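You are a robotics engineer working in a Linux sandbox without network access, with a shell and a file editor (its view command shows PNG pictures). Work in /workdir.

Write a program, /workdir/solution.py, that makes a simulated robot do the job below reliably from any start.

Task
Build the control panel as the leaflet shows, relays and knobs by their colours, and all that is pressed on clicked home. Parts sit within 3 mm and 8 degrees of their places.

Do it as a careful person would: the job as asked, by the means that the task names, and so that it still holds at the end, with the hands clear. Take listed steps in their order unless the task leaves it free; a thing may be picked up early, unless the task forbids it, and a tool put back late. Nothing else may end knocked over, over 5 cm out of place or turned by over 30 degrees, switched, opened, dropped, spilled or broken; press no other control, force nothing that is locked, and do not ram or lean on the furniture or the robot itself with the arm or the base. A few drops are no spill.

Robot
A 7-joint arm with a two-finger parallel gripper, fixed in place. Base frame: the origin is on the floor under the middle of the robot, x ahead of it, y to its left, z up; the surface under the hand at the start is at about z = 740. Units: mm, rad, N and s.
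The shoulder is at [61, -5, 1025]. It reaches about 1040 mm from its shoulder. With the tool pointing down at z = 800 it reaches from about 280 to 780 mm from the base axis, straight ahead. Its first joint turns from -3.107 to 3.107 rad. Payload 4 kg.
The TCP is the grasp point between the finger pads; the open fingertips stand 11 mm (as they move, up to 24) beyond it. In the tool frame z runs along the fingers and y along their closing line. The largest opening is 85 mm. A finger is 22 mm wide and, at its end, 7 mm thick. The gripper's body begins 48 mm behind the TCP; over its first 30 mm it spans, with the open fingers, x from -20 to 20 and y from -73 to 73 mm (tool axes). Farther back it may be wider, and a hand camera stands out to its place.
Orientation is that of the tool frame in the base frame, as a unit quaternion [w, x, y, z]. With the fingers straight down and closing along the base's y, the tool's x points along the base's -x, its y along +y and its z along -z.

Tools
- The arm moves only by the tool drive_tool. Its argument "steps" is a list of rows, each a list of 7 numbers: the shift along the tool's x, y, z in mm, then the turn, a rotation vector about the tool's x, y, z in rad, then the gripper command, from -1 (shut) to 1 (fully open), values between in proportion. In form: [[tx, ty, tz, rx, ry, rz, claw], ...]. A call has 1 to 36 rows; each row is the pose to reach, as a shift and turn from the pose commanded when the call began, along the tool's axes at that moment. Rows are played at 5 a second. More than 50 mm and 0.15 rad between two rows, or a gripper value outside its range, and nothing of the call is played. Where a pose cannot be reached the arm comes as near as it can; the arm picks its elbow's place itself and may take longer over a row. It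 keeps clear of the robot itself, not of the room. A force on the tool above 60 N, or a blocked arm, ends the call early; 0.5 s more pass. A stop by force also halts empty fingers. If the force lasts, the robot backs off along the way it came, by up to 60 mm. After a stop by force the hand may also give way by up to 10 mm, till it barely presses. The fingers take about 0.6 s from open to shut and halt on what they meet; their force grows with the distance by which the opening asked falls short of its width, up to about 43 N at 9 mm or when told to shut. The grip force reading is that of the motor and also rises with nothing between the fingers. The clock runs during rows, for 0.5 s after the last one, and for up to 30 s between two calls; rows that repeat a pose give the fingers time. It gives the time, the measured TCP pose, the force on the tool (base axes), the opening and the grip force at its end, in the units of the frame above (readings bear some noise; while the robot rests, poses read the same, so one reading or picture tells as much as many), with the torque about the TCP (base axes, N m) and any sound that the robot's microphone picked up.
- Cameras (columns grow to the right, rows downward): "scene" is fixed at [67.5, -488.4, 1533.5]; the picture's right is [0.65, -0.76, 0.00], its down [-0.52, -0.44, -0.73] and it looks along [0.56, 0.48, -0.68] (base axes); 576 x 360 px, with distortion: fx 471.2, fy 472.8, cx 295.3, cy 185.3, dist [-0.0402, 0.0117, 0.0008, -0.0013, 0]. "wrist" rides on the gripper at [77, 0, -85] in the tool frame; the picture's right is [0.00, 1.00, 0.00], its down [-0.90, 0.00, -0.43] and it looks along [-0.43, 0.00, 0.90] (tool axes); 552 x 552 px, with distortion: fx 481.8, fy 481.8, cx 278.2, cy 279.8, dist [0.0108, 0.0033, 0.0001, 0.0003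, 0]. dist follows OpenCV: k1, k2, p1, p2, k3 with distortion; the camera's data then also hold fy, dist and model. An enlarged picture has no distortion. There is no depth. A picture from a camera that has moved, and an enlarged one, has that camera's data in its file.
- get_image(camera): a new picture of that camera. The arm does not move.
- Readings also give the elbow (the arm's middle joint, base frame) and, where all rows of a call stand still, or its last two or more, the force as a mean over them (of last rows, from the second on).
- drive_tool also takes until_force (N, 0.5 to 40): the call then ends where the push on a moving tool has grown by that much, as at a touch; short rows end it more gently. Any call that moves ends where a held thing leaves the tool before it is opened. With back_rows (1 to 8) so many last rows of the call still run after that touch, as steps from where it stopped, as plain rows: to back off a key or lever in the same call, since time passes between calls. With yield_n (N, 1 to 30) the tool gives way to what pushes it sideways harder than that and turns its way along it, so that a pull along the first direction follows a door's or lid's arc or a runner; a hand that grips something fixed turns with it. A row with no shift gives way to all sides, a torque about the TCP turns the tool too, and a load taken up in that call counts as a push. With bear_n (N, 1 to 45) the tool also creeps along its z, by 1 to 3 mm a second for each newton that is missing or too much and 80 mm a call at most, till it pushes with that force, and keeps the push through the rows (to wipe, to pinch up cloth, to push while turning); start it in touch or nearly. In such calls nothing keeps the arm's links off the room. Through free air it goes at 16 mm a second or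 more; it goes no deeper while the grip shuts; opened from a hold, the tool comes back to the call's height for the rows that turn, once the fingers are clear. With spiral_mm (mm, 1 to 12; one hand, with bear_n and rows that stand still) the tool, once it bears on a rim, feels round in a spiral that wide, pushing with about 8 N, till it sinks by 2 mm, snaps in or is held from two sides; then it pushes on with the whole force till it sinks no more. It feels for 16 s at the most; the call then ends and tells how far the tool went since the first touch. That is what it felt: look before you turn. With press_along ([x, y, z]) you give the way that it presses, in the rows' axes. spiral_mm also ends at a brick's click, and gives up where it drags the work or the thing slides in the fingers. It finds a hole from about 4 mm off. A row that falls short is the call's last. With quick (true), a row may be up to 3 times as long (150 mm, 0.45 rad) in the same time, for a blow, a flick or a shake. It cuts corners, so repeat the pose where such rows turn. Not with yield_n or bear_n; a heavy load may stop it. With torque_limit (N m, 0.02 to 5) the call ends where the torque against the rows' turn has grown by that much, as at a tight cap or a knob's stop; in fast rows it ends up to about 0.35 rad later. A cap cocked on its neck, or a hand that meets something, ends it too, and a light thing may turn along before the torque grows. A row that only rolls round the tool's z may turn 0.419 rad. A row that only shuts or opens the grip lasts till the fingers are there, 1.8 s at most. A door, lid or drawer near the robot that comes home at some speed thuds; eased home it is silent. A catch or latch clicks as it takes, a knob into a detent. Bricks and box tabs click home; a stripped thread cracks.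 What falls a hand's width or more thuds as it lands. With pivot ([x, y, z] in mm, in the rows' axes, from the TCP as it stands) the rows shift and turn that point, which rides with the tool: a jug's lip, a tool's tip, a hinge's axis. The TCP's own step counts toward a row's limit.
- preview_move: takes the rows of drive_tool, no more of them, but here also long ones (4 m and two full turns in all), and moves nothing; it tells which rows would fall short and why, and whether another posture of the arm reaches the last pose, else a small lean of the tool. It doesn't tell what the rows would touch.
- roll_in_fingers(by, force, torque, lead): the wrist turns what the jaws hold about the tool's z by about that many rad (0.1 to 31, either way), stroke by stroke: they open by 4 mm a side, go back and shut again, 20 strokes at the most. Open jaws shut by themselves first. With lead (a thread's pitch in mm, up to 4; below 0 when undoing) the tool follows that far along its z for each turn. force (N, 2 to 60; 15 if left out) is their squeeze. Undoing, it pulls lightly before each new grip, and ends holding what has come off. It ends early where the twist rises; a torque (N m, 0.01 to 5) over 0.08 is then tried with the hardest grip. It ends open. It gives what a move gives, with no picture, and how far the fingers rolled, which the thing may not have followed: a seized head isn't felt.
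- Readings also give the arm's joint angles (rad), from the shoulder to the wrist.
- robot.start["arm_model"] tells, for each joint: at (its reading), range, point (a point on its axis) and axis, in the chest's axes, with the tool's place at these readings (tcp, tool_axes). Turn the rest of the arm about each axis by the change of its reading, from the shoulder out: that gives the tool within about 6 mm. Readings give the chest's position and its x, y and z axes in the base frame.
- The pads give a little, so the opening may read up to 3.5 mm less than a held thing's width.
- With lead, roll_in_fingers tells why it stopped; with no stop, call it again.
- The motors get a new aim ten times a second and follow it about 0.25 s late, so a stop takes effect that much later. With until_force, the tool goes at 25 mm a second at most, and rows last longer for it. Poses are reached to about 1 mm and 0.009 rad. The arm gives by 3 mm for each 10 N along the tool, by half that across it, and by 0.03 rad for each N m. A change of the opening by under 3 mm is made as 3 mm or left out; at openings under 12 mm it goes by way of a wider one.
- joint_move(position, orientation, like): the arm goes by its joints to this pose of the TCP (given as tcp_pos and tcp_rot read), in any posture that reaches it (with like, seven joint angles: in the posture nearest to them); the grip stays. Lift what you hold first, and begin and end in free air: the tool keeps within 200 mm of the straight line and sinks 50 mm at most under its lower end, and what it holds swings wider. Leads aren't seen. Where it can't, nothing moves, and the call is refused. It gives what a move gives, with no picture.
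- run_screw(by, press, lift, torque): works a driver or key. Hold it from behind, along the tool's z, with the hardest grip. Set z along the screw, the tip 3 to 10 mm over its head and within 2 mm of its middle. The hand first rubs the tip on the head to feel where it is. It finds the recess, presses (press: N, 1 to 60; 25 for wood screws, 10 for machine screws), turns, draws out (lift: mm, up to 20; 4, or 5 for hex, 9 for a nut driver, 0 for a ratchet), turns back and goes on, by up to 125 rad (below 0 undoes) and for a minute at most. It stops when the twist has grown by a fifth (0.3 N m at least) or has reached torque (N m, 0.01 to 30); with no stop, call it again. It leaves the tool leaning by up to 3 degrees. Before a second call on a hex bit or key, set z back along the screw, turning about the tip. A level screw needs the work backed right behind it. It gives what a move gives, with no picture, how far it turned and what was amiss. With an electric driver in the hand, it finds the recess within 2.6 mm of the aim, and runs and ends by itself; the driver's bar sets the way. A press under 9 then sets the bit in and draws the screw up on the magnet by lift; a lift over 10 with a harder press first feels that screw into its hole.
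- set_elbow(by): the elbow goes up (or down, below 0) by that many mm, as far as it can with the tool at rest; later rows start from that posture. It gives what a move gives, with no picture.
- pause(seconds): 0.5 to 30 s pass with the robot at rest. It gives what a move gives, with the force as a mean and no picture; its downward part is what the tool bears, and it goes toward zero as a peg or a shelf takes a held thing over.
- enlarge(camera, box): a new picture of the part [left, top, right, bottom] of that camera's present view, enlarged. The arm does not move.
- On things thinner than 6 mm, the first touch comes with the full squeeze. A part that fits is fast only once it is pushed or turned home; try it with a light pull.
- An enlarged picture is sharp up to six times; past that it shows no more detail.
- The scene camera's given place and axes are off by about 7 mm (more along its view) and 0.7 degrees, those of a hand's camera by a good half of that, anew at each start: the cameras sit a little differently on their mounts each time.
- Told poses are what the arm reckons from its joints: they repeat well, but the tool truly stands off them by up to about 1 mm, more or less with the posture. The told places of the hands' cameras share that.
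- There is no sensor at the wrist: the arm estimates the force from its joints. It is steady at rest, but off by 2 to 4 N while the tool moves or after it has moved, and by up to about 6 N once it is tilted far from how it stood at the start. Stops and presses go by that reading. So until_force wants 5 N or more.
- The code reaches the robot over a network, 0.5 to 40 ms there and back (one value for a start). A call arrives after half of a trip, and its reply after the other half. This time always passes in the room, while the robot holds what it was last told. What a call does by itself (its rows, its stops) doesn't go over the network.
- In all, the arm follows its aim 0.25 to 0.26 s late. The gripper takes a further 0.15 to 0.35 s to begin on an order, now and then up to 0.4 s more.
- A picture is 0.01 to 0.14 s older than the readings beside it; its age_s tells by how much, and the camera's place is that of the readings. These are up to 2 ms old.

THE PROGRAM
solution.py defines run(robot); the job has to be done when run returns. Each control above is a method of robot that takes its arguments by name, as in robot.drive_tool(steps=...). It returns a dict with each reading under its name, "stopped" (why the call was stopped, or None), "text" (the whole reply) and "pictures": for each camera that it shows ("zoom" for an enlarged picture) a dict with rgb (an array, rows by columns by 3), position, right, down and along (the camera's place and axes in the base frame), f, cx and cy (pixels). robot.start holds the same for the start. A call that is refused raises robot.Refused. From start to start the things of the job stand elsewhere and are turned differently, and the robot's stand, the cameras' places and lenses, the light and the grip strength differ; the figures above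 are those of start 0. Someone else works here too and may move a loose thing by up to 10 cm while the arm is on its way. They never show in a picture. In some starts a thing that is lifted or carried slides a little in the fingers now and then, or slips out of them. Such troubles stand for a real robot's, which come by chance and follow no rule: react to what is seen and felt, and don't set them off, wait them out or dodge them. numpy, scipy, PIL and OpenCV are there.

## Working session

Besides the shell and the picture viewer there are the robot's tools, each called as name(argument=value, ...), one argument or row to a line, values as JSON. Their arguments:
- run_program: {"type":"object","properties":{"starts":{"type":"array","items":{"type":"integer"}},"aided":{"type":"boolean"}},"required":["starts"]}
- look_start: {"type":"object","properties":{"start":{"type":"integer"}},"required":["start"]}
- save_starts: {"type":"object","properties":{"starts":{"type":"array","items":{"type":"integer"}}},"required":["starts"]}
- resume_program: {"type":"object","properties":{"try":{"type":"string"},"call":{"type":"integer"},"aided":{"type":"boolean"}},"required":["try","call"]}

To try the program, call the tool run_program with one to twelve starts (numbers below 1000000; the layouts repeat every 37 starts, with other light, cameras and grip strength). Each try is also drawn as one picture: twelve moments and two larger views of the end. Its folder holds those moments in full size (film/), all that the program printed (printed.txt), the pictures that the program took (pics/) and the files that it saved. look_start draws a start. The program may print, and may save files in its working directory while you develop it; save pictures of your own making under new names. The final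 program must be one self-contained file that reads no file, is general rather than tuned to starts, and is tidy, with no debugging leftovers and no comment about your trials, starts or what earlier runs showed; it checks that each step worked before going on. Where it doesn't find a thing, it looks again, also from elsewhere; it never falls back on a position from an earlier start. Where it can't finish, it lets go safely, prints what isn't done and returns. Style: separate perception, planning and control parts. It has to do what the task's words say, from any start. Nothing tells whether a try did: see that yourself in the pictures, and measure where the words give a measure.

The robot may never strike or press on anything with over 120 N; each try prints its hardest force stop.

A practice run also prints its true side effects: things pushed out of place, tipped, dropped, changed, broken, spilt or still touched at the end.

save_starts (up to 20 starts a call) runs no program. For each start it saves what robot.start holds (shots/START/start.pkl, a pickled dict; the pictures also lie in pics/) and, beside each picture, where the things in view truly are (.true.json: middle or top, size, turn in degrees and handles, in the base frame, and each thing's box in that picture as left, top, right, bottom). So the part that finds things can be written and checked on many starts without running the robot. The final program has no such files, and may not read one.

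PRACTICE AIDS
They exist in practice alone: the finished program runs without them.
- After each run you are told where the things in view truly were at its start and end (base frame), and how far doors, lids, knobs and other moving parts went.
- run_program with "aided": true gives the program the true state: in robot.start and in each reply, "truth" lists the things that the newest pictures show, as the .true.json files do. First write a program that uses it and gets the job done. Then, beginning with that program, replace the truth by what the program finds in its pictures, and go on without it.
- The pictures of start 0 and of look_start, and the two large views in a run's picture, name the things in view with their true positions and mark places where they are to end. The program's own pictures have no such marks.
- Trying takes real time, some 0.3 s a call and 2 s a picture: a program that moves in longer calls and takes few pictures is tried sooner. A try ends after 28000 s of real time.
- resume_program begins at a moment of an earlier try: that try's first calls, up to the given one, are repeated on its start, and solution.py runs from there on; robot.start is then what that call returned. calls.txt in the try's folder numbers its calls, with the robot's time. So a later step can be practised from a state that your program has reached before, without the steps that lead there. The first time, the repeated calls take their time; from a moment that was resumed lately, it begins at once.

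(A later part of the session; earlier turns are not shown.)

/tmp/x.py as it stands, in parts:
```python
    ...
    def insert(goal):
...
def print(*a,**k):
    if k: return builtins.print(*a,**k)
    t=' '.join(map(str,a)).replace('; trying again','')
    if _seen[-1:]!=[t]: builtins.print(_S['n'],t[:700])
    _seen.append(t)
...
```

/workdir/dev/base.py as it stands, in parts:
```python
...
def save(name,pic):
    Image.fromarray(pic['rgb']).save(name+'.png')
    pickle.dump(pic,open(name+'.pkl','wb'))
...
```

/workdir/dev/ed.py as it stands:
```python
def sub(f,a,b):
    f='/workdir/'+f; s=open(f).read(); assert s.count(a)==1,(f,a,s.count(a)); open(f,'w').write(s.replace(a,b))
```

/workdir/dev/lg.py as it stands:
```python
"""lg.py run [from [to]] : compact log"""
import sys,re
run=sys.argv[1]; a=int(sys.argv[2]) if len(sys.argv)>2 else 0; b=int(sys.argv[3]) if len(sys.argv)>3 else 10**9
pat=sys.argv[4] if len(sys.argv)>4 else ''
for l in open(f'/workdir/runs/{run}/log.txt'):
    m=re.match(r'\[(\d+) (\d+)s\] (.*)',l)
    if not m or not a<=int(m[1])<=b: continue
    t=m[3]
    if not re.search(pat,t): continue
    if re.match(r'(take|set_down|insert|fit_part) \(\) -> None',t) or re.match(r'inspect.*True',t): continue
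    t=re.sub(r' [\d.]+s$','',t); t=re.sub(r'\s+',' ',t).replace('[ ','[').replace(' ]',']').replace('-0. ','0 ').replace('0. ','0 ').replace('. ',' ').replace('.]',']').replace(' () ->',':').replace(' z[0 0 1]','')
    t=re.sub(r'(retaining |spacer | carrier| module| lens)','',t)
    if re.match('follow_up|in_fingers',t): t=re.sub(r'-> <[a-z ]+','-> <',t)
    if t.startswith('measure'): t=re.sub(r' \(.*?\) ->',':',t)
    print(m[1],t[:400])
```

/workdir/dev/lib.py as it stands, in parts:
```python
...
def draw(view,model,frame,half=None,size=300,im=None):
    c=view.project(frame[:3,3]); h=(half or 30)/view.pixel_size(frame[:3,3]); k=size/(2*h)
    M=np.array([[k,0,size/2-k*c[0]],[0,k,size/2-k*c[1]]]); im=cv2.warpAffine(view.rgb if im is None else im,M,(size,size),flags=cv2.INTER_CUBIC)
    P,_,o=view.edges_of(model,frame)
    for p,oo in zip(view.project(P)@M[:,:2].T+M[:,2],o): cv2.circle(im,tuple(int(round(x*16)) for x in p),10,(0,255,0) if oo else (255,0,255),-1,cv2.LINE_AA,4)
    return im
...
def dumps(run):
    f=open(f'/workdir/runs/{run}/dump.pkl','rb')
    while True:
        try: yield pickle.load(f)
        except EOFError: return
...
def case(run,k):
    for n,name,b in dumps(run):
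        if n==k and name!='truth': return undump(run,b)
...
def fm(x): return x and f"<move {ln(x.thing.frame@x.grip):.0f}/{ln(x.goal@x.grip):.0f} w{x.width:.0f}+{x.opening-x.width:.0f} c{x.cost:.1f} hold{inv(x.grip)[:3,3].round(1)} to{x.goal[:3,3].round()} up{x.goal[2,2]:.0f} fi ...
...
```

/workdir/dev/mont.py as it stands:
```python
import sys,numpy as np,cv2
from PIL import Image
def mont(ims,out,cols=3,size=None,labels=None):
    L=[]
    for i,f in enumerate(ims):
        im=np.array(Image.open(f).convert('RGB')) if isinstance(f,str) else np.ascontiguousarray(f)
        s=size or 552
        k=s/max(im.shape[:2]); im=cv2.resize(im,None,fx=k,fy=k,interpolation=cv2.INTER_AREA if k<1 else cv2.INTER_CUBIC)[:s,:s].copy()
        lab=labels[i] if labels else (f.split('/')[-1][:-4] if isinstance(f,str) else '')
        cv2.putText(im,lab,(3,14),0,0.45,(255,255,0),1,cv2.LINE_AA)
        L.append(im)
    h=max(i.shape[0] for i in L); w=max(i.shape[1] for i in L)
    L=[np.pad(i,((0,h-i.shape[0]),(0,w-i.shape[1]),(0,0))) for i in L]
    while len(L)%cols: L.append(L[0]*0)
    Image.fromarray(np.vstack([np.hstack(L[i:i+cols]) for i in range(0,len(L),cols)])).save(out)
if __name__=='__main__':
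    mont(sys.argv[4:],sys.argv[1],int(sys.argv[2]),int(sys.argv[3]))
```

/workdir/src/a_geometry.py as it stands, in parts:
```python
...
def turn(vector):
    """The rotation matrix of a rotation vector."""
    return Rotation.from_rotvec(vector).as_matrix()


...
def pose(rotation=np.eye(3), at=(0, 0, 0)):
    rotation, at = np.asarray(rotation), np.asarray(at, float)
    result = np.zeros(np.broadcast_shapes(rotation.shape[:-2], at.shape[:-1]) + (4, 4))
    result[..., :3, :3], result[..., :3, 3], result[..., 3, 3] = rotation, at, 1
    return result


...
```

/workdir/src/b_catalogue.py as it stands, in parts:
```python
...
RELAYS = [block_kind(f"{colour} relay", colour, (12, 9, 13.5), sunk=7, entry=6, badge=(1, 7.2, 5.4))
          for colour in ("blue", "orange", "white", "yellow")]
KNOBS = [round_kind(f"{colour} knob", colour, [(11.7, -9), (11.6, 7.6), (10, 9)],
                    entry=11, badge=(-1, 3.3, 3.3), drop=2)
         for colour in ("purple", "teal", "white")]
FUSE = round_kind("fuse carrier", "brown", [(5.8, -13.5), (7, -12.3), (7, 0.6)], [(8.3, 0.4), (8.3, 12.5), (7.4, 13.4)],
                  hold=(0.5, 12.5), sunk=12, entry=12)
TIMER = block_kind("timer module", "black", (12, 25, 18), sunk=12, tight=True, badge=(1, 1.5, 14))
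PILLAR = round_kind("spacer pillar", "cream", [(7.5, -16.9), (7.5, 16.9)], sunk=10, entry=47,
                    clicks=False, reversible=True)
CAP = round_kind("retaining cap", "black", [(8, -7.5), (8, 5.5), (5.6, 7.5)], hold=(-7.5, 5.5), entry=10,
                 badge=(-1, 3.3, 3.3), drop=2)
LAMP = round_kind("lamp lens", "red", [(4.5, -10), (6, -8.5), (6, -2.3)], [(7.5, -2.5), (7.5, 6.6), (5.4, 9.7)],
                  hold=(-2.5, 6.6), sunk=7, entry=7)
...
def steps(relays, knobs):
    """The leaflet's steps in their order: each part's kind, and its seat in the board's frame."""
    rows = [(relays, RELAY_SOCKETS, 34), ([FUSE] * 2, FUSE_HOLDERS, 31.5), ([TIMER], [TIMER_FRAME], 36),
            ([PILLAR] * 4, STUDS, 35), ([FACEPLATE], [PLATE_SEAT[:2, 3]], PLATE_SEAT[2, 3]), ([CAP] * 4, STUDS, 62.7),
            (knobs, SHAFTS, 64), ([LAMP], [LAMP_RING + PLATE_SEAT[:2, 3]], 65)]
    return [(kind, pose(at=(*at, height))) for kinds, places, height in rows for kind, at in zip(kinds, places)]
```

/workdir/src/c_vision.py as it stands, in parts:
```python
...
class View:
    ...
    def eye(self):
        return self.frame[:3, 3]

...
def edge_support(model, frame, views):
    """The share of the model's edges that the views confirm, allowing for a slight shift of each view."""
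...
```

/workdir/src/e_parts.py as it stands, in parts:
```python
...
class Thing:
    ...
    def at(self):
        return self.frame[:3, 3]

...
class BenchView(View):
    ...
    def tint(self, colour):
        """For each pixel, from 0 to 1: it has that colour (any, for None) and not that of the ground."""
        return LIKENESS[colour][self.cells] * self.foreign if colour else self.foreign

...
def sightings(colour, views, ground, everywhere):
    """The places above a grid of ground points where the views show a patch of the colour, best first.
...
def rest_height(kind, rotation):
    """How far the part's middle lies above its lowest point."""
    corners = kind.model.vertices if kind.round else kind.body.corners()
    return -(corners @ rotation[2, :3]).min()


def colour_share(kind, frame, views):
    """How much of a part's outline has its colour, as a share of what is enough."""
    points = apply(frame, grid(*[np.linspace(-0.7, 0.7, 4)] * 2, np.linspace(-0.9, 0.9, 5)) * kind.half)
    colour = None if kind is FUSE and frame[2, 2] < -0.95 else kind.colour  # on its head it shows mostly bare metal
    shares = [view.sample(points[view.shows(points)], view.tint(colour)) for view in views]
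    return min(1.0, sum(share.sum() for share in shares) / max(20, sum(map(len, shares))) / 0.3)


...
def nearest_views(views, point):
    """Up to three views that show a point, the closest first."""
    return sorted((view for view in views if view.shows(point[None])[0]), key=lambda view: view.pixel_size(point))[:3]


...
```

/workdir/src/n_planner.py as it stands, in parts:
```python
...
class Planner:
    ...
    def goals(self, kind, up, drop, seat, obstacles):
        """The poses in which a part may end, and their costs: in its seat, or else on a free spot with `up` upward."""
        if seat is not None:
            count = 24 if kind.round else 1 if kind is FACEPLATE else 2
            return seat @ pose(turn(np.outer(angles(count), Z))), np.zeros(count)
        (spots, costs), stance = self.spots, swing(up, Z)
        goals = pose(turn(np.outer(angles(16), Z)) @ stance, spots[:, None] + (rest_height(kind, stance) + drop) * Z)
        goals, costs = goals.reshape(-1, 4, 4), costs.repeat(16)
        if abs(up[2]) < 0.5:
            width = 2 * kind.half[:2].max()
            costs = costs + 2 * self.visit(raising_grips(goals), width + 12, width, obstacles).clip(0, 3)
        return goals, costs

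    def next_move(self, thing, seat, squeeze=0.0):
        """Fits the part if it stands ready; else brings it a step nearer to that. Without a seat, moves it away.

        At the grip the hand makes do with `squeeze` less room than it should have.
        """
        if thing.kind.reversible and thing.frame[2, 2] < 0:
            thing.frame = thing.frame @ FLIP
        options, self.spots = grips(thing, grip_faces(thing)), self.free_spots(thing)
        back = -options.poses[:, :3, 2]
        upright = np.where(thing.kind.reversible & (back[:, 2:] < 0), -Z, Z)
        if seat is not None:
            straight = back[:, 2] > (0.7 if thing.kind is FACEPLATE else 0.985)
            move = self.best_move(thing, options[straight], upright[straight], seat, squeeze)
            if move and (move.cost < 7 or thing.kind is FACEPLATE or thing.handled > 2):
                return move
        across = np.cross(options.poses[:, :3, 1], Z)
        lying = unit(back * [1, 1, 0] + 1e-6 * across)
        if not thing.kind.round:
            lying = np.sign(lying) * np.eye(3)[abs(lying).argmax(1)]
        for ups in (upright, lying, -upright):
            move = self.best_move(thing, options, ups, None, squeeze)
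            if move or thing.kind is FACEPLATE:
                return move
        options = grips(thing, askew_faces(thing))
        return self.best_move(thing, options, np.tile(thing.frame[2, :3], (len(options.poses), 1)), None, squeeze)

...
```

run_program(
  starts=[21,24,26,7,10,1],
  aided=true,
)

```text
start 21: the program ran to its end; ended at 2417 s after 1515 calls; force stops 0; side effects: none; picture: runs/032_start21/film.png
truly, at the start (base frame, mm): spacer pillar middle [435.0, 21.0, 767.0], turned -92.0 degrees; spacer pillar middle [370.0, 130.0, 767.0], turned -46.0 degrees; spacer pillar middle [683.0, 90.0, 751.0], turned -57.0 degrees; spacer pillar middle [362.0, 339.0, 767.0], turned 117.0 degrees; faceplate middle [593.0, 279.0, 769.0], turned -90.0 degrees; blue relay middle [610.0, -135.0, 759.0], turned -11.0 degrees; orange relay middle [611.0, -219.0, 763.0], turned -90.0 degrees; white relay middle [631.0, -292.0, 759.0], turned 32.0 degrees; yellow relay middle [616.0, -347.0, 759.0], turned 70.0 degrees; fuse carrier middle [675.0, -125.0, 753.0], turned -21.0 degrees; fuse carrier middle [351.0, -273.0, 758.0], turned -19.0 degrees; timer module middle [461.0, -230.0, 762.0], turned -116.0 degrees; retaining cap middle [396.0, 66.0, 757.0], turned 59.0 degrees; retaining cap middle [304.0, 69.0, 749.0], turned 26.0 degrees; retaining cap middle [433.0, 429.0, 749.0], turned -119.0 degrees; retaining cap middle [362.0, 247.0, 757.0], turned -108.0 degrees
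truly, at the end (base frame, mm): spacer pillar middle [484.0, 103.0, 785.0], turned 102.0 degrees; spacer pillar middle [580.0, 103.0, 785.0], turned 69.0 degrees; faceplate middle [532.0, 6.0, 811.0], turned -90.0 degrees; timer module middle [572.0, 49.0, 786.0], turned 90.0 degrees; retaining cap middle [580.0, 103.0, 813.0], turned 7.0 degrees; retaining cap middle [484.0, -89.0, 813.0], turned -83.0 degrees; retaining cap middle [484.0, 103.0, 813.0], turned -149.0 degrees; retaining cap middle [580.0, -89.0, 813.0], turned -115.0 degrees; teal knob middle [490.0, 7.0, 814.0], turned -63.0 degrees; purple knob middle [490.0, -48.0, 814.0], turned 15.0 degrees; white knob middle [490.0, 62.0, 814.0], turned -175.0 degrees; pilot lamp lens middle [532.0, -90.0, 815.0], turned -64.0 degrees; panel chassis middle [532.0, 7.0, 783.0], turned -90.0 degrees; control panel board middle [501.0, 7.0, 750.0], turned -90.0 degrees; panel leaflet middle [796.0, 7.0, 873.0], turned -90.0 degrees
55 orange relay: DROP
257 blue relay: DROP
364 white relay: DROP
522 fuse carrier: DROP
610 timer module: DROP
778 spacer pillar: DROP
915 faceplate: DROP
955 retaining cap: DROP
1345 teal knob: DROP
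1413 purple knob: DROP
1515 cpu 174

start 24: the program ran to its end; ended at 1621 s after 916 calls; force stops 0; side effects: none; picture: runs/032_start24/film.png
truly, at the start (base frame, mm): spacer pillar middle [414.0, 41.0, 767.0], turned 157.0 degrees; spacer pillar middle [380.0, 417.0, 767.0], turned 24.0 degrees; spacer pillar middle [549.0, 480.0, 747.0], turned 170.0 degrees; spacer pillar middle [374.0, 245.0, 767.0], turned -61.0 degrees; faceplate middle [593.0, 329.0, 769.0], turned -90.0 degrees; blue relay middle [495.0, -90.0, 759.0], turned 31.0 degrees; orange relay middle [611.0, -169.0, 763.0], turned -90.0 degrees; white relay middle [570.0, -234.0, 759.0], turned 26.0 degrees; yellow relay middle [588.0, -304.0, 759.0], turned -102.0 degrees; fuse carrier middle [613.0, -128.0, 758.0], turned 151.0 degrees; fuse carrier middle [413.0, -259.0, 758.0], turned -17.0 degrees; timer module middle [526.0, -183.0, 762.0], turned 90.0 degrees; retaining cap middle [443.0, 107.0, 757.0], turned -31.0 degrees; retaining cap middle [506.0, 293.0, 757.0], turned -165.0 degrees; retaining cap middle [306.0, 55.0, 747.0], turned 103.0 degrees; retaining cap middle [446.0, 394.0, 757.0], turned 93.0 degrees
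truly, at the end (base frame, mm): spacer pillar middle [483.0, 153.0, 785.0], turned 173.0 degrees; spacer pillar middle [526.0, 100.0, 785.0], turned -23.0 degrees; spacer pillar middle [580.0, 153.0, 785.0], turned 149.0 degrees; spacer pillar middle [579.0, -38.0, 785.0], turned 178.0 degrees; faceplate middle [593.0, 329.0, 769.0], turned -90.0 degrees; blue relay middle [528.0, 35.0, 784.0], turned 90.0 degrees; orange relay middle [527.0, 123.0, 784.0], turned -90.0 degrees; white relay middle [528.0, -9.0, 784.0], turned -90.0 degrees; yellow relay middle [527.0, 79.0, 784.0], turned 90.0 degrees; fuse carrier middle [574.0, 29.0, 782.0], turned -85.0 degrees; fuse carrier middle [574.0, -7.0, 782.0], turned 176.0 degrees; timer module middle [571.0, 99.0, 786.0], turned 90.0 degrees; retaining cap middle [443.0, 107.0, 757.0], turned -31.0 degrees; retaining cap middle [506.0, 293.0, 757.0], turned -165.0 degrees; retaining cap middle [306.0, 55.0, 747.0], turned 103.0 degrees; retaining cap middle [446.0, 394.0, 757.0], turned 93.0 degrees
53 orange relay: DROP
162 yellow relay: DROP
250 blue relay: DROP
339 white relay: DROP
372 white relay: the white relay has moved
566 fuse carrier: DROP
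683 spacer pillar: DROP
915 FAILED 915 no spacer pillar is to be found
916 cpu 218

start 26: the program ran to its end; ended at 2533 s after 1658 calls; force stops 0; side effects: none; picture: runs/032_start26/film.png
truly, at the start (base frame, mm): spacer pillar middle [489.0, 159.0, 767.0], turned -126.0 degrees; spacer pillar middle [489.0, 572.0, 757.0], turned -17.0 degrees; spacer pillar middle [390.0, 177.0, 767.0], turned 10.0 degrees; spacer pillar middle [432.0, 573.0, 757.0], turned -89.0 degrees; faceplate middle [643.0, 429.0, 769.0], turned -90.0 degrees; blue relay middle [564.0, -17.0, 759.0], turned -44.0 degrees; orange relay middle [671.0, -78.0, 759.0], turned -179.0 degrees; white relay middle [637.0, -107.0, 759.0], turned -3.0 degrees; yellow relay middle [676.0, -167.0, 759.0], turned 156.0 degrees; fuse carrier middle [736.0, 118.0, 753.0], turned -7.0 degrees; fuse carrier middle [392.0, -78.0, 758.0], turned 118.0 degrees; timer module middle [523.0, -179.0, 762.0], turned 10.0 degrees; retaining cap middle [447.0, 239.0, 757.0], turned 155.0 degrees; retaining cap middle [423.0, 71.0, 757.0], turned -36.0 degrees; retaining cap middle [447.0, 361.0, 757.0], turned -20.0 degrees; retaining cap middle [408.0, 230.0, 757.0], turned -6.0 degrees
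truly, at the end (base frame, mm): spacer pillar middle [534.0, 62.0, 785.0], turned -19.0 degrees; faceplate middle [582.0, 157.0, 811.0], turned -90.0 degrees; fuse carrier middle [578.0, -36.0, 763.0], turned -67.0 degrees; fuse carrier middle [394.0, -78.0, 759.0], turned 29.0 degrees; timer module middle [622.0, 199.0, 786.0], turned -90.0 degrees; retaining cap middle [630.0, 253.0, 813.0], turned 139.0 degrees; retaining cap middle [630.0, 61.0, 813.0], turned -35.0 degrees; retaining cap middle [534.0, 61.0, 813.0], turned -136.0 degrees; retaining cap middle [534.0, 253.0, 813.0], turned 60.0 degrees; teal knob middle [540.0, 157.0, 814.0], turned 175.0 degrees; purple knob middle [540.0, 102.0, 814.0], turned -146.0 degrees; white knob middle [540.0, 212.0, 814.0], turned 171.0 degrees; pilot lamp lens middle [581.0, 61.0, 815.0], turned 144.0 degrees; panel chassis middle [582.0, 157.0, 783.0], turned -90.0 degrees; control panel board middle [551.0, 157.0, 750.0], turned -90.0 degrees; panel leaflet middle [846.0, 164.0, 873.0], turned -90.0 degrees
95 orange relay: DROP
254 blue relay: DROP
343 white relay: DROP
620 FAILED 620 the fuse carrier could not be fitted
848 FAILED 848 the fuse carrier could not be fitted
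948 spacer pillar: DROP
982 spacer pillar: stopped in row 6: the held thing left the tool; the commanded pose is now the measured one
1041 spacer pillar: DROP
1142 faceplate: DROP
1247 retaining cap: DROP
1344 white knob: DROP
1394 teal knob: DROP
1585 lamp lens: DROP
1658 cpu 170

start 7: the program ran to its end; ended at 2275 s after 1454 calls; force stops 0; side effects: none; picture: runs/032_start7/film.png
truly, at the start (base frame, mm): spacer pillar middle [430.0, 238.0, 767.0], turned -54.0 degrees; spacer pillar middle [359.0, 170.0, 767.0], turned -171.0 degrees; spacer pillar middle [431.0, 310.0, 767.0], turned -72.0 degrees; spacer pillar middle [359.0, 464.0, 767.0], turned -118.0 degrees; faceplate middle [593.0, 379.0, 769.0], turned -90.0 degrees; blue relay middle [599.0, -41.0, 759.0], turned -28.0 degrees; orange relay middle [506.0, -142.0, 759.0], turned -72.0 degrees; white relay middle [645.0, -181.0, 759.0], turned -89.0 degrees; yellow relay middle [534.0, -208.0, 759.0], turned 53.0 degrees; fuse carrier middle [538.0, -306.0, 748.0], turned -119.0 degrees; fuse carrier middle [637.0, -240.0, 758.0], turned -100.0 degrees; timer module middle [402.0, -245.0, 762.0], turned 120.0 degrees; retaining cap middle [401.0, 146.0, 757.0], turned -71.0 degrees; retaining cap middle [635.0, 203.0, 757.0], turned 43.0 degrees; retaining cap middle [325.0, 131.0, 747.0], turned -41.0 degrees; retaining cap middle [364.0, 323.0, 757.0], turned 177.0 degrees
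truly, at the end (base frame, mm): faceplate middle [531.0, 107.0, 811.0], turned -90.0 degrees; timer module middle [572.0, 149.0, 786.0], turned -90.0 degrees; retaining cap middle [484.0, 203.0, 813.0], turned -60.0 degrees; retaining cap middle [580.0, 203.0, 813.0], turned 63.0 degrees; retaining cap middle [484.0, 11.0, 813.0], turned -41.0 degrees; retaining cap middle [580.0, 11.0, 813.0], turned 110.0 degrees; teal knob middle [490.0, 107.0, 814.0], turned 113.0 degrees; purple knob middle [490.0, 52.0, 814.0], turned 70.0 degrees; white knob middle [490.0, 162.0, 814.0], turned -19.0 degrees; pilot lamp lens middle [531.0, 11.0, 815.0], turned -57.0 degrees; panel chassis middle [532.0, 107.0, 783.0], turned -90.0 degrees; control panel board middle [501.0, 107.0, 750.0], turned -90.0 degrees; panel leaflet middle [796.0, 107.0, 873.0], turned -90.0 degrees
72 orange relay: DROP
181 yellow relay: DROP
447 fuse carrier: DROP
639 fuse carrier: stopped in row 7: the held thing left the tool; the commanded pose is now the measured one
646 fuse carrier: the fuse carrier has moved
791 spacer pillar: DROP
1034 retaining cap: DROP
1213 white knob: DROP
1295 purple knob: DROP
1403 lamp lens: DROP
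1454 cpu 162

start 10: the program ran to its end; ended at 1822 s after 1193 calls; force stops 0; side effects: none; picture: runs/032_start10/film.png
truly, at the start (base frame, mm): spacer pillar middle [435.0, -65.0, 767.0], turned -107.0 degrees; spacer pillar middle [684.0, 254.0, 757.0], turned -76.0 degrees; spacer pillar middle [338.0, 287.0, 767.0], turned -107.0 degrees; spacer pillar middle [371.0, 294.0, 767.0], turned -125.0 degrees; faceplate middle [593.0, 229.0, 769.0], turned -90.0 degrees; blue relay middle [635.0, -191.0, 759.0], turned -33.0 degrees; orange relay middle [604.0, -257.0, 759.0], turned 0.0 degrees; white relay middle [641.0, -328.0, 759.0], turned -44.0 degrees; yellow relay middle [638.0, -369.0, 759.0], turned -124.0 degrees; fuse carrier middle [547.0, -432.0, 758.0], turned -117.0 degrees; fuse carrier middle [546.0, -376.0, 758.0], turned 101.0 degrees; timer module middle [423.0, -373.0, 762.0], turned 120.0 degrees; retaining cap middle [405.0, 14.0, 757.0], turned 3.0 degrees; retaining cap middle [365.0, 176.0, 757.0], turned -114.0 degrees; retaining cap middle [328.0, 114.0, 747.0], turned 126.0 degrees; retaining cap middle [456.0, 368.0, 747.0], turned 26.0 degrees
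truly, at the end (base frame, mm): spacer pillar middle [485.0, 53.0, 785.0], turned -33.0 degrees; spacer pillar middle [580.0, 53.0, 785.0], turned -166.0 degrees; faceplate middle [532.0, -43.0, 811.0], turned -90.0 degrees; timer module middle [572.0, -1.0, 786.0], turned -90.0 degrees; retaining cap middle [580.0, 53.0, 813.0], turned 0.0 degrees; retaining cap middle [580.0, -139.0, 813.0], turned -135.0 degrees; retaining cap middle [484.0, -139.0, 813.0], turned 90.0 degrees; retaining cap middle [484.0, 53.0, 813.0], turned -49.0 degrees; teal knob middle [490.0, -43.0, 814.0], turned -66.0 degrees; purple knob middle [490.0, -98.0, 814.0], turned -67.0 degrees; white knob middle [490.0, 12.0, 814.0], turned 31.0 degrees; pilot lamp lens middle [532.0, -139.0, 815.0], turned 75.0 degrees; panel chassis middle [532.0, -43.0, 783.0], turned -90.0 degrees; control panel board middle [501.0, -43.0, 750.0], turned -90.0 degrees; panel leaflet middle [791.0, -66.0, 873.0], turned -89.0 degrees
78 orange relay: DROP
167 yellow relay: DROP
277 blue relay: DROP
345 white relay: DROP
657 spacer pillar: DROP
775 faceplate: DROP
816 retaining cap: DROP
993 white knob: DROP
1042 teal knob: DROP
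1091 purple knob: DROP
1193 cpu 107

start 1: the program ran to its end; ended at 2155 s after 1327 calls; force stops 1, the hardest at 60 N; side effects: none; picture: runs/032_start1/film.png
truly, at the start (base frame, mm): spacer pillar middle [359.0, 67.0, 767.0], turned 58.0 degrees; spacer pillar middle [624.0, 71.0, 757.0], turned -117.0 degrees; spacer pillar middle [592.0, 70.0, 767.0], turned 1.0 degrees; spacer pillar middle [397.0, 387.0, 767.0], turned 14.0 degrees; faceplate middle [543.0, 279.0, 769.0], turned -90.0 degrees; blue relay middle [574.0, -128.0, 759.0], turned -144.0 degrees; orange relay middle [521.0, -253.0, 759.0], turned 53.0 degrees; white relay middle [533.0, -293.0, 759.0], turned 138.0 degrees; yellow relay middle [561.0, -331.0, 763.0], turned -90.0 degrees; fuse carrier middle [574.0, 4.0, 758.0], turned 86.0 degrees; fuse carrier middle [295.0, -243.0, 758.0], turned -94.0 degrees; timer module middle [371.0, -334.0, 762.0], turned -157.0 degrees; retaining cap middle [368.0, 135.0, 757.0], turned 21.0 degrees; retaining cap middle [276.0, -16.0, 747.0], turned 157.0 degrees; retaining cap middle [289.0, 399.0, 757.0], turned -65.0 degrees; retaining cap middle [393.0, 244.0, 757.0], turned 67.0 degrees
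truly, at the end (base frame, mm): spacer pillar middle [530.0, -88.0, 785.0], turned 133.0 degrees; spacer pillar middle [434.0, -89.0, 785.0], turned 60.0 degrees; spacer pillar middle [434.0, 103.0, 785.0], turned 2.0 degrees; faceplate middle [481.0, 7.0, 811.0], turned -90.0 degrees; timer module middle [522.0, 49.0, 786.0], turned -90.0 degrees; retaining cap middle [530.0, 103.0, 813.0], turned 42.0 degrees; retaining cap middle [530.0, -89.0, 813.0], turned 148.0 degrees; retaining cap middle [434.0, -89.0, 813.0], turned -89.0 degrees; retaining cap middle [434.0, 103.0, 813.0], turned -38.0 degrees; teal knob middle [440.0, 7.0, 814.0], turned -83.0 degrees; purple knob middle [440.0, -48.0, 814.0], turned -79.0 degrees; white knob middle [440.0, 62.0, 814.0], turned -179.0 degrees; pilot lamp lens middle [481.0, -89.0, 815.0], turned 160.0 degrees; panel chassis middle [482.0, 7.0, 783.0], turned -90.0 degrees; control panel board middle [451.0, 7.0, 750.0], turned -90.0 degrees; panel leaflet middle [746.0, 7.0, 873.0], turned -90.0 degrees
72 orange relay: DROP
373 fuse carrier: DROP
576 timer module: DROP
668 spacer pillar: DROP
830 faceplate: DROP
871 retaining cap: DROP
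1106 white knob: DROP
1184 purple knob: DROP
1327 cpu 195
```

```bash
cd /workdir; python dev/lg.py 032_start26 395 622 'measure|next_move' | cut -c1-170 | head -26; echo; python dev/lg.py 032_start24 680 916 | grep -E 'inspect.*False|measure.*(52[0-9]|None)|find_parts.*\[52' | cut -c1-170 | head -20
```

```text
400 measure#105: <fuse [736.1 117.6 753.5] z[0 0 -1] 0.86>
400 next_move#106: <move 15/15 w17+12 c3.2 hold[1.7 0 17] to[578.5 -35.9 763.5] up-1 fits=False>
419 measure#110: <fuse [579.3 -36.3 763.5] z[0 0 -1] 0.86>
419 next_move#111: <move 0/0 w17+12 c2.1 hold[0 0 14] to[578.5 -35.9 763.5] up-1 fits=False>
438 measure#115: <fuse [578.8 -36.4 763.5] z[0 0 -1] 0.88>
438 next_move#116: <move 0/0 w17+12 c2.1 hold[0 0 14] to[578.5 -35.9 763.5] up-1 fits=False>
457 measure#120: <fuse [578.4 -35.9 763.5] z[0 0 -1] 0.91>
457 next_move#121: <move 0/0 w17+12 c2.1 hold[0 0 14] to[578.5 -35.9 763.5] up-1 fits=False>
474 measure#125: <fuse [578.4 -36.4 763.5] z[0 0 -1] 0.87>
474 next_move#126: <move 0/0 w17+12 c2.1 hold[0 0 14] to[578.5 -35.9 763.5] up-1 fits=False>
493 measure#130: <fuse [578.6 -35.2 763.5] z[0 0 -1] 0.89>
493 next_move#131: <move 0/0 w17+12 c2.1 hold[0 0 14] to[578.5 -35.9 763.5] up-1 fits=False>
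512 measure#135: <fuse [578.2 -35.9 763.5] z[0 0 -1] 0.90>
512 next_move#136: <move 0/0 w17+12 c2.1 hold[0 0 14] to[578.5 -35.9 763.5] up-1 fits=False>
531 measure#140: <fuse [578.3 -36.1 763.5] z[0 0 -1] 0.90>
531 next_move#141: <move 0/0 w17+12 c2.1 hold[0 0 14] to[578.5 -35.9 763.5] up-1 fits=False>
550 measure#145: <fuse [577.9 -36.1 763.5] z[0 0 -1] 0.81>
550 next_move#146: <move 0/0 w17+12 c2.1 hold[0 0 14] to[578.5 -35.9 763.5] up-1 fits=False>
569 measure#150: <fuse [577.8 -35.9 763.5] z[0 0 -1] 0.90>
569 next_move#151: <move 0/0 w17+12 c2.1 hold[0 0 14] to[578.5 -35.9 763.5] up-1 fits=False>
587 measure#155: <fuse [578.7 -36.1 763.5] z[0 0 -1] 0.93>
587 next_move#156: <move 0/0 w17+12 c2.1 hold[0 0 14] to[578.5 -35.9 763.5] up-1 fits=False>
606 measure#160: <fuse [578.6 -36.1 763.5] z[0 0 -1] 0.90>
606 next_move#161: <move 0/0 w17+12 c2.1 hold[0 0 14] to[578.5 -35.9 763.5] up-1 fits=False>

795 find_parts#213: (<pillar [525.5 99.9 784.9] 0.46> <pillar [489.9 66.2 791.1] z[0.05 0.55 0.83] 0.58>)
795 measure#214: None
795 inspect (<pillar [525 117.6 785] 0.97>) -> False
817 inspect (<pillar [346.4 393.8 736.6] z[0 1 -0.01] 0.57>) -> False
821 inspect (<pillar [434.5 -424.1 747.5] z[1 0 -0] 0.47>) -> False
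825 inspect (<pillar [752.5 -424 747.5] z[-1 0 0] 0.42>) -> False
829 inspect (<pillar [702.1 -424 747.5] z[-1 0 -0] 0.41>) -> False
833 inspect (<pillar [380.6 -424.1 747.5] z[-1 0.01 0] 0.38>) -> False
837 inspect (<pillar [672.1 -424 747.5] z[-1 0.01 -0] 0.37>) -> False
841 inspect (<pillar [827.5 -153.1 747.5] z[-1 -0.03 -0] 0.37>) -> False
845 inspect (<pillar [545 -424.1 747.5] z[1 0 -0] 0.36>) -> False
867 inspect (<pillar [350.3 394.1 741.6] z[-0.01 1 -0] 0.69>) -> False
891 inspect (<pillar [345.9 391.2 736.5] z[-0.01 1 -0.01] 0.57>) -> False
895 inspect (<pillar [797.2 252.4 747.5] z[1 0.02 0] 0.44>) -> False
899 inspect (<pillar [808.2 -422.2 747.5] z[1 0 0] 0.41>) -> False
903 inspect (<pillar [728.2 -422 747.5] z[-1 0 -0] 0.40>) -> False
907 inspect (<pillar [548.3 -421.9 747.5] z[1 0 0] 0.38>) -> False
911 inspect (<pillar [492.5 -421.9 747.5] z[-1 0 -0] 0.38>) -> False
915 inspect (<pillar [395.6 -421.9 747.5] z[1 0 -0] 0.37>) -> False
```

```bash
cd /workdir && cat > dev/t_seq.py <<'EOF'
import sys; sys.path.insert(0,'dev'); exec(open('dev/lib.py').read())
(pl,thing,seat),_=case('032_start26',111); b=pl.bench; b.loose.remove(thing)
seats={k:b.board@s for k,s in steps(RELAYS,KNOBS)}; b.fitted=[]
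for kind in (FUSE,LAMP,CAP,KNOBS[0],RELAYS[0],TIMER):
    R=turn(0.4*Z)@turn(np.pi*X); t=Thing(kind,pose(R,(*thing.at[:2],b.board[2,3]+rest_height(kind,R)))); print(kind.name)
    for _ in range(4):
        m=pl.next_move(t,seats[kind]); print('    ',fm(m))
        if not m or m.fits: break
        t.frame=m.goal.copy(); t.frame[2,3]=b.board[2,3]+rest_height(kind,t.frame); t.handled+=1
EOF
python dev/t_seq.py
```

```text
fuse carrier
     <move 0/0 w17+12 c2.1 hold[-0. -0. 14.] to[578. -36. 764.] up-1 fits=False>
     <move 0/0 w17+12 c2.1 hold[-0. -0. 14.] to[578. -36. 764.] up-1 fits=False>
     <move 0/0 w17+12 c2.1 hold[-0. -0. 14.] to[578. -36. 764.] up-1 fits=False>
     <move 0/0 w17+12 c2.1 hold[-0. -0. 14.] to[578. -36. 764.] up-1 fits=False>
lamp lens
     <move 0/0 w15+12 c2.1 hold[-0. -0. 18.] to[578. -36. 760.] up-1 fits=False>
     <move 0/0 w15+12 c2.1 hold[-0.  0. 18.] to[578. -36. 760.] up-1 fits=False>
     <move 0/0 w15+12 c2.1 hold[-0.  0. 18.] to[578. -36. 760.] up-1 fits=False>
     <move 0/0 w15+12 c2.1 hold[-0.  0. 18.] to[578. -36. 760.] up-1 fits=False>
retaining cap
     <move 30/60 w16+12 c6.9 hold[-1.5 -0.  25.1] to[578. -36. 760.] up0 fits=False>
     <move 0/0 w16+12 c2.2 hold[ 1.  0. 20.] to[578. -36. 758.] up0 fits=False>
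     <move 52/37 w16+12 c9.3 hold[-2.6  0.  24. ] to[578. -36. 760.] up1 fits=False>
     <move 0/0 w16+12 c1.9 hold[ 0.  0. 20.] to[533.  61. 813.] up1 fits=True>
purple knob
     <move 38/52 w23+12 c5.1 hold[ 2.  -0.  23.5] to[578. -36. 764.] up-0 fits=False>
     <move 30/60 w23+12 c5.0 hold[-4. -0. 22.] to[578. -36. 761.] up1 fits=False>
     <move 0/0 w23+12 c1.5 hold[ 0.  -0.  18.3] to[539. 212. 814.] up1 fits=True>
blue relay
     <move 30/60 w18+12 c4.8 hold[-2.   0.  23.6] to[578. -36. 762.] up0 fits=False>
     <move 38/52 w18+12 c4.3 hold[-0.   0.  25.6] to[578. -36. 764.] up1 fits=False>
     <move 0/0 w18+12 c1.9 hold[-0. -0. 20.] to[577. 223. 784.] up1 fits=True>
timer module
     <move 38/53 w24+12 c4.3 hold[-0.   0.  26.2] to[578. -36. 775.] up0 fits=False>
     <move 45/45 w24+12 c4.0 hold[-0.   0.  27.1] to[578. -36. 768.] up1 fits=False>
     <move 0/0 w50+12 c1.7 hold[-2.   0.  16.5] to[621. 199. 786.] up1 fits=True>
```

```bash
cd /workdir && python - <<'EOF'
import sys; sys.path.insert(0,'dev')
from ed import sub
sub('src/n_planner.py','''        if not thing.kind.round:
            lying = np.sign(lying) * np.eye(3)[abs(lying).argmax(1)]
        for ups in (upright, lying, -upright):
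''','''        if thing.kind.round:  # one that stands on its head need only be tipped so far that it lies down by itself
            laid = [np.cos(short) * lying - np.sin(short) * Z for short in (0, 0.27, 0.53)]
        else:
            laid = [np.sign(lying) * np.eye(3)[abs(lying).argmax(1)]]
        for ups in (upright, *laid, -upright):
''')
sub('src/n_planner.py',"if abs(up[2]) < 0.5:","if abs(up[2]) < 0.7:")
EOF
python dev/t_seq.py | head -15
cat > /tmp/t.py <<'EOF'
import sys; sys.path.insert(0,'dev'); exec(open('dev/lib.py').read())
a,_=case('032_start24',213); F=pose(at=(525.5,99.9,784.9)); ims=[]
for v in a[1]: ims+=[draw(v,PILLAR.model,F,half=55,size=300),draw(v,PILLAR.model,F,half=55,size=300,im=(v.tint('cream')*255).astype(np.uint8)[...,None].repeat(3,2))]
print(edge_support(PILLAR.model,F,a[1]),colour_share(PILLAR,F,a[1]))
k=[n for n,name,_ in dumps('032_start24') if name=='find_parts' and n>214][0]
a,_=case('032_start24',k); V=nearest_views(a[1],F[:3,3]); print(k,len(V),edge_support(PILLAR.model,F,V),colour_share(PILLAR,F,V))
print(sightings('cream',a[1],a[3],True).round())
for v in V[:2]: ims+=[draw(v,PILLAR.model,F,half=55,size=300),draw(v,PILLAR.model,F,half=55,size=300,im=(v.tint('cream')*255).astype(np.uint8)[...,None].repeat(3,2))]
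Image.fromarray(np.vstack([np.hstack((ims+[0*ims[0]]*4)[i:i+4]) for i in range(0,len(ims),4)])).save('/tmp/m1.png')
EOF
python /tmp/t.py;  python dev/lg.py 032_start24 680 800 'DROP|measure|inspect|install' | cut -c1-150
```

```text
fuse carrier
     <move 15/60 w17+12 c6.1 hold[-3.7 -0.  17. ] to[578. -36. 761.] up-0 fits=False>
     <move 8/8 w17+12 c2.6 hold[-6.4 -0.  18.8] to[578. -36. 758.] up0 fits=False>
     <move 52/37 w17+12 c5.1 hold[-3.  -0.  24.5] to[578. -36. 764.] up1 fits=False>
     <move 0/0 w17+12 c2.0 hold[ 2.  0. 26.] to[623.  93. 782.] up1 fits=True>
lamp lens
     <move 15/60 w15+12 c6.6 hold[-4.5 -0.  20.9] to[578. -36. 759.] up-0 fits=False>
     <move 7/8 w15+12 c3.5 hold[-4.   0.  19.3] to[578. -36. 758.] up0 fits=False>
     <move 60/30 w15+12 c7.0 hold[-6.   0.  24.2] to[578. -36. 760.] up1 fits=False>
     <move 0/0 w15+12 c2.2 hold[ 0.  0. 23.] to[581.  61. 815.] up1 fits=True>
retaining cap
     <move 30/60 w16+12 c6.9 hold[-1.5 -0.  25.1] to[578. -36. 760.] up0 fits=False>
     <move 0/0 w16+12 c2.2 hold[ 1.  0. 20.] to[578. -36. 758.] up0 fits=False>
     <move 52/37 w16+12 c9.3 hold[-2.6  0.  24. ] to[578. -36. 760.] up1 fits=False>
     <move 0/0 w16+12 c1.9 hold[ 0.  0. 20.] to[533.  61. 813.] up1 fits=True>
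0.9451659705798362 0.4840977
216 2 0.9477792708022312 1.0
[[ 474. -446.  740.]
 [ 513. -440.  740.]
 [ 435. -431.  740.]
 [ 540. -437.  740.]
 [ 411. -449.  740.]
 [ 711. -422.  740.]
 [ 384. -422.  740.]
 [ 417. -419.  740.]
 [ 366. -425.  740.]
 [ 735. -422.  740.]
 [ 657. -422.  740.]
 [ 582.  -38.  768.]
 [ 582.  154.  768.]
 [ 480.  154.  768.]
 [ 813. -158.  740.]
 [ 786. -161.  740.]
 [ 525.  100.  768.]
 [ 354.  400.  750.]
 [ 528.   -8.  768.]
 [ 528.   79.  768.]
 [ 489.  115.  768.]
 [ 492.   58.  768.]
 [ 492.    1.  768.]
 [ 528.  124.  768.]
 [ 528.   37.  768.]
 [ 477. -233.  750.]
 [ 528.   16.  768.]
 [ 546.   37.  768.]]
682 DROP pillar [5.4 62.6 99.9]
683 fit_part () RAISES Trouble('DROP')
688 measure#181: <pillar [552.6 118.9 807.5] z[-0.74 0 -0.68] 0.99>
707 measure#186: <pillar [558.6 -150.9 766.9] z[0 0 -1] 0.97>
726 install (pillar) -> None
730 measure#193: <pillar [373.8 245.1 766.9] z[0 0 -1] 0.98>
749 install (pillar) -> None
753 measure#200: <pillar [413.9 41.4 766.9] 0.95>
772 install (pillar) -> None
776 measure#207: <pillar [379.7 417.1 766.9] z[0 0 -1] 0.97>
787 DROP pillar [-8.1 60.6 99.9]
788 fit_part () RAISES Trouble('DROP')
793 measure#212: <pillar [488.5 113.1 775.5] z[-0.26 0.36 -0.9] 0.65>
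795 measure#214: None
795 inspect (<pillar [525 117.6 785] 0.97>) -> False
```

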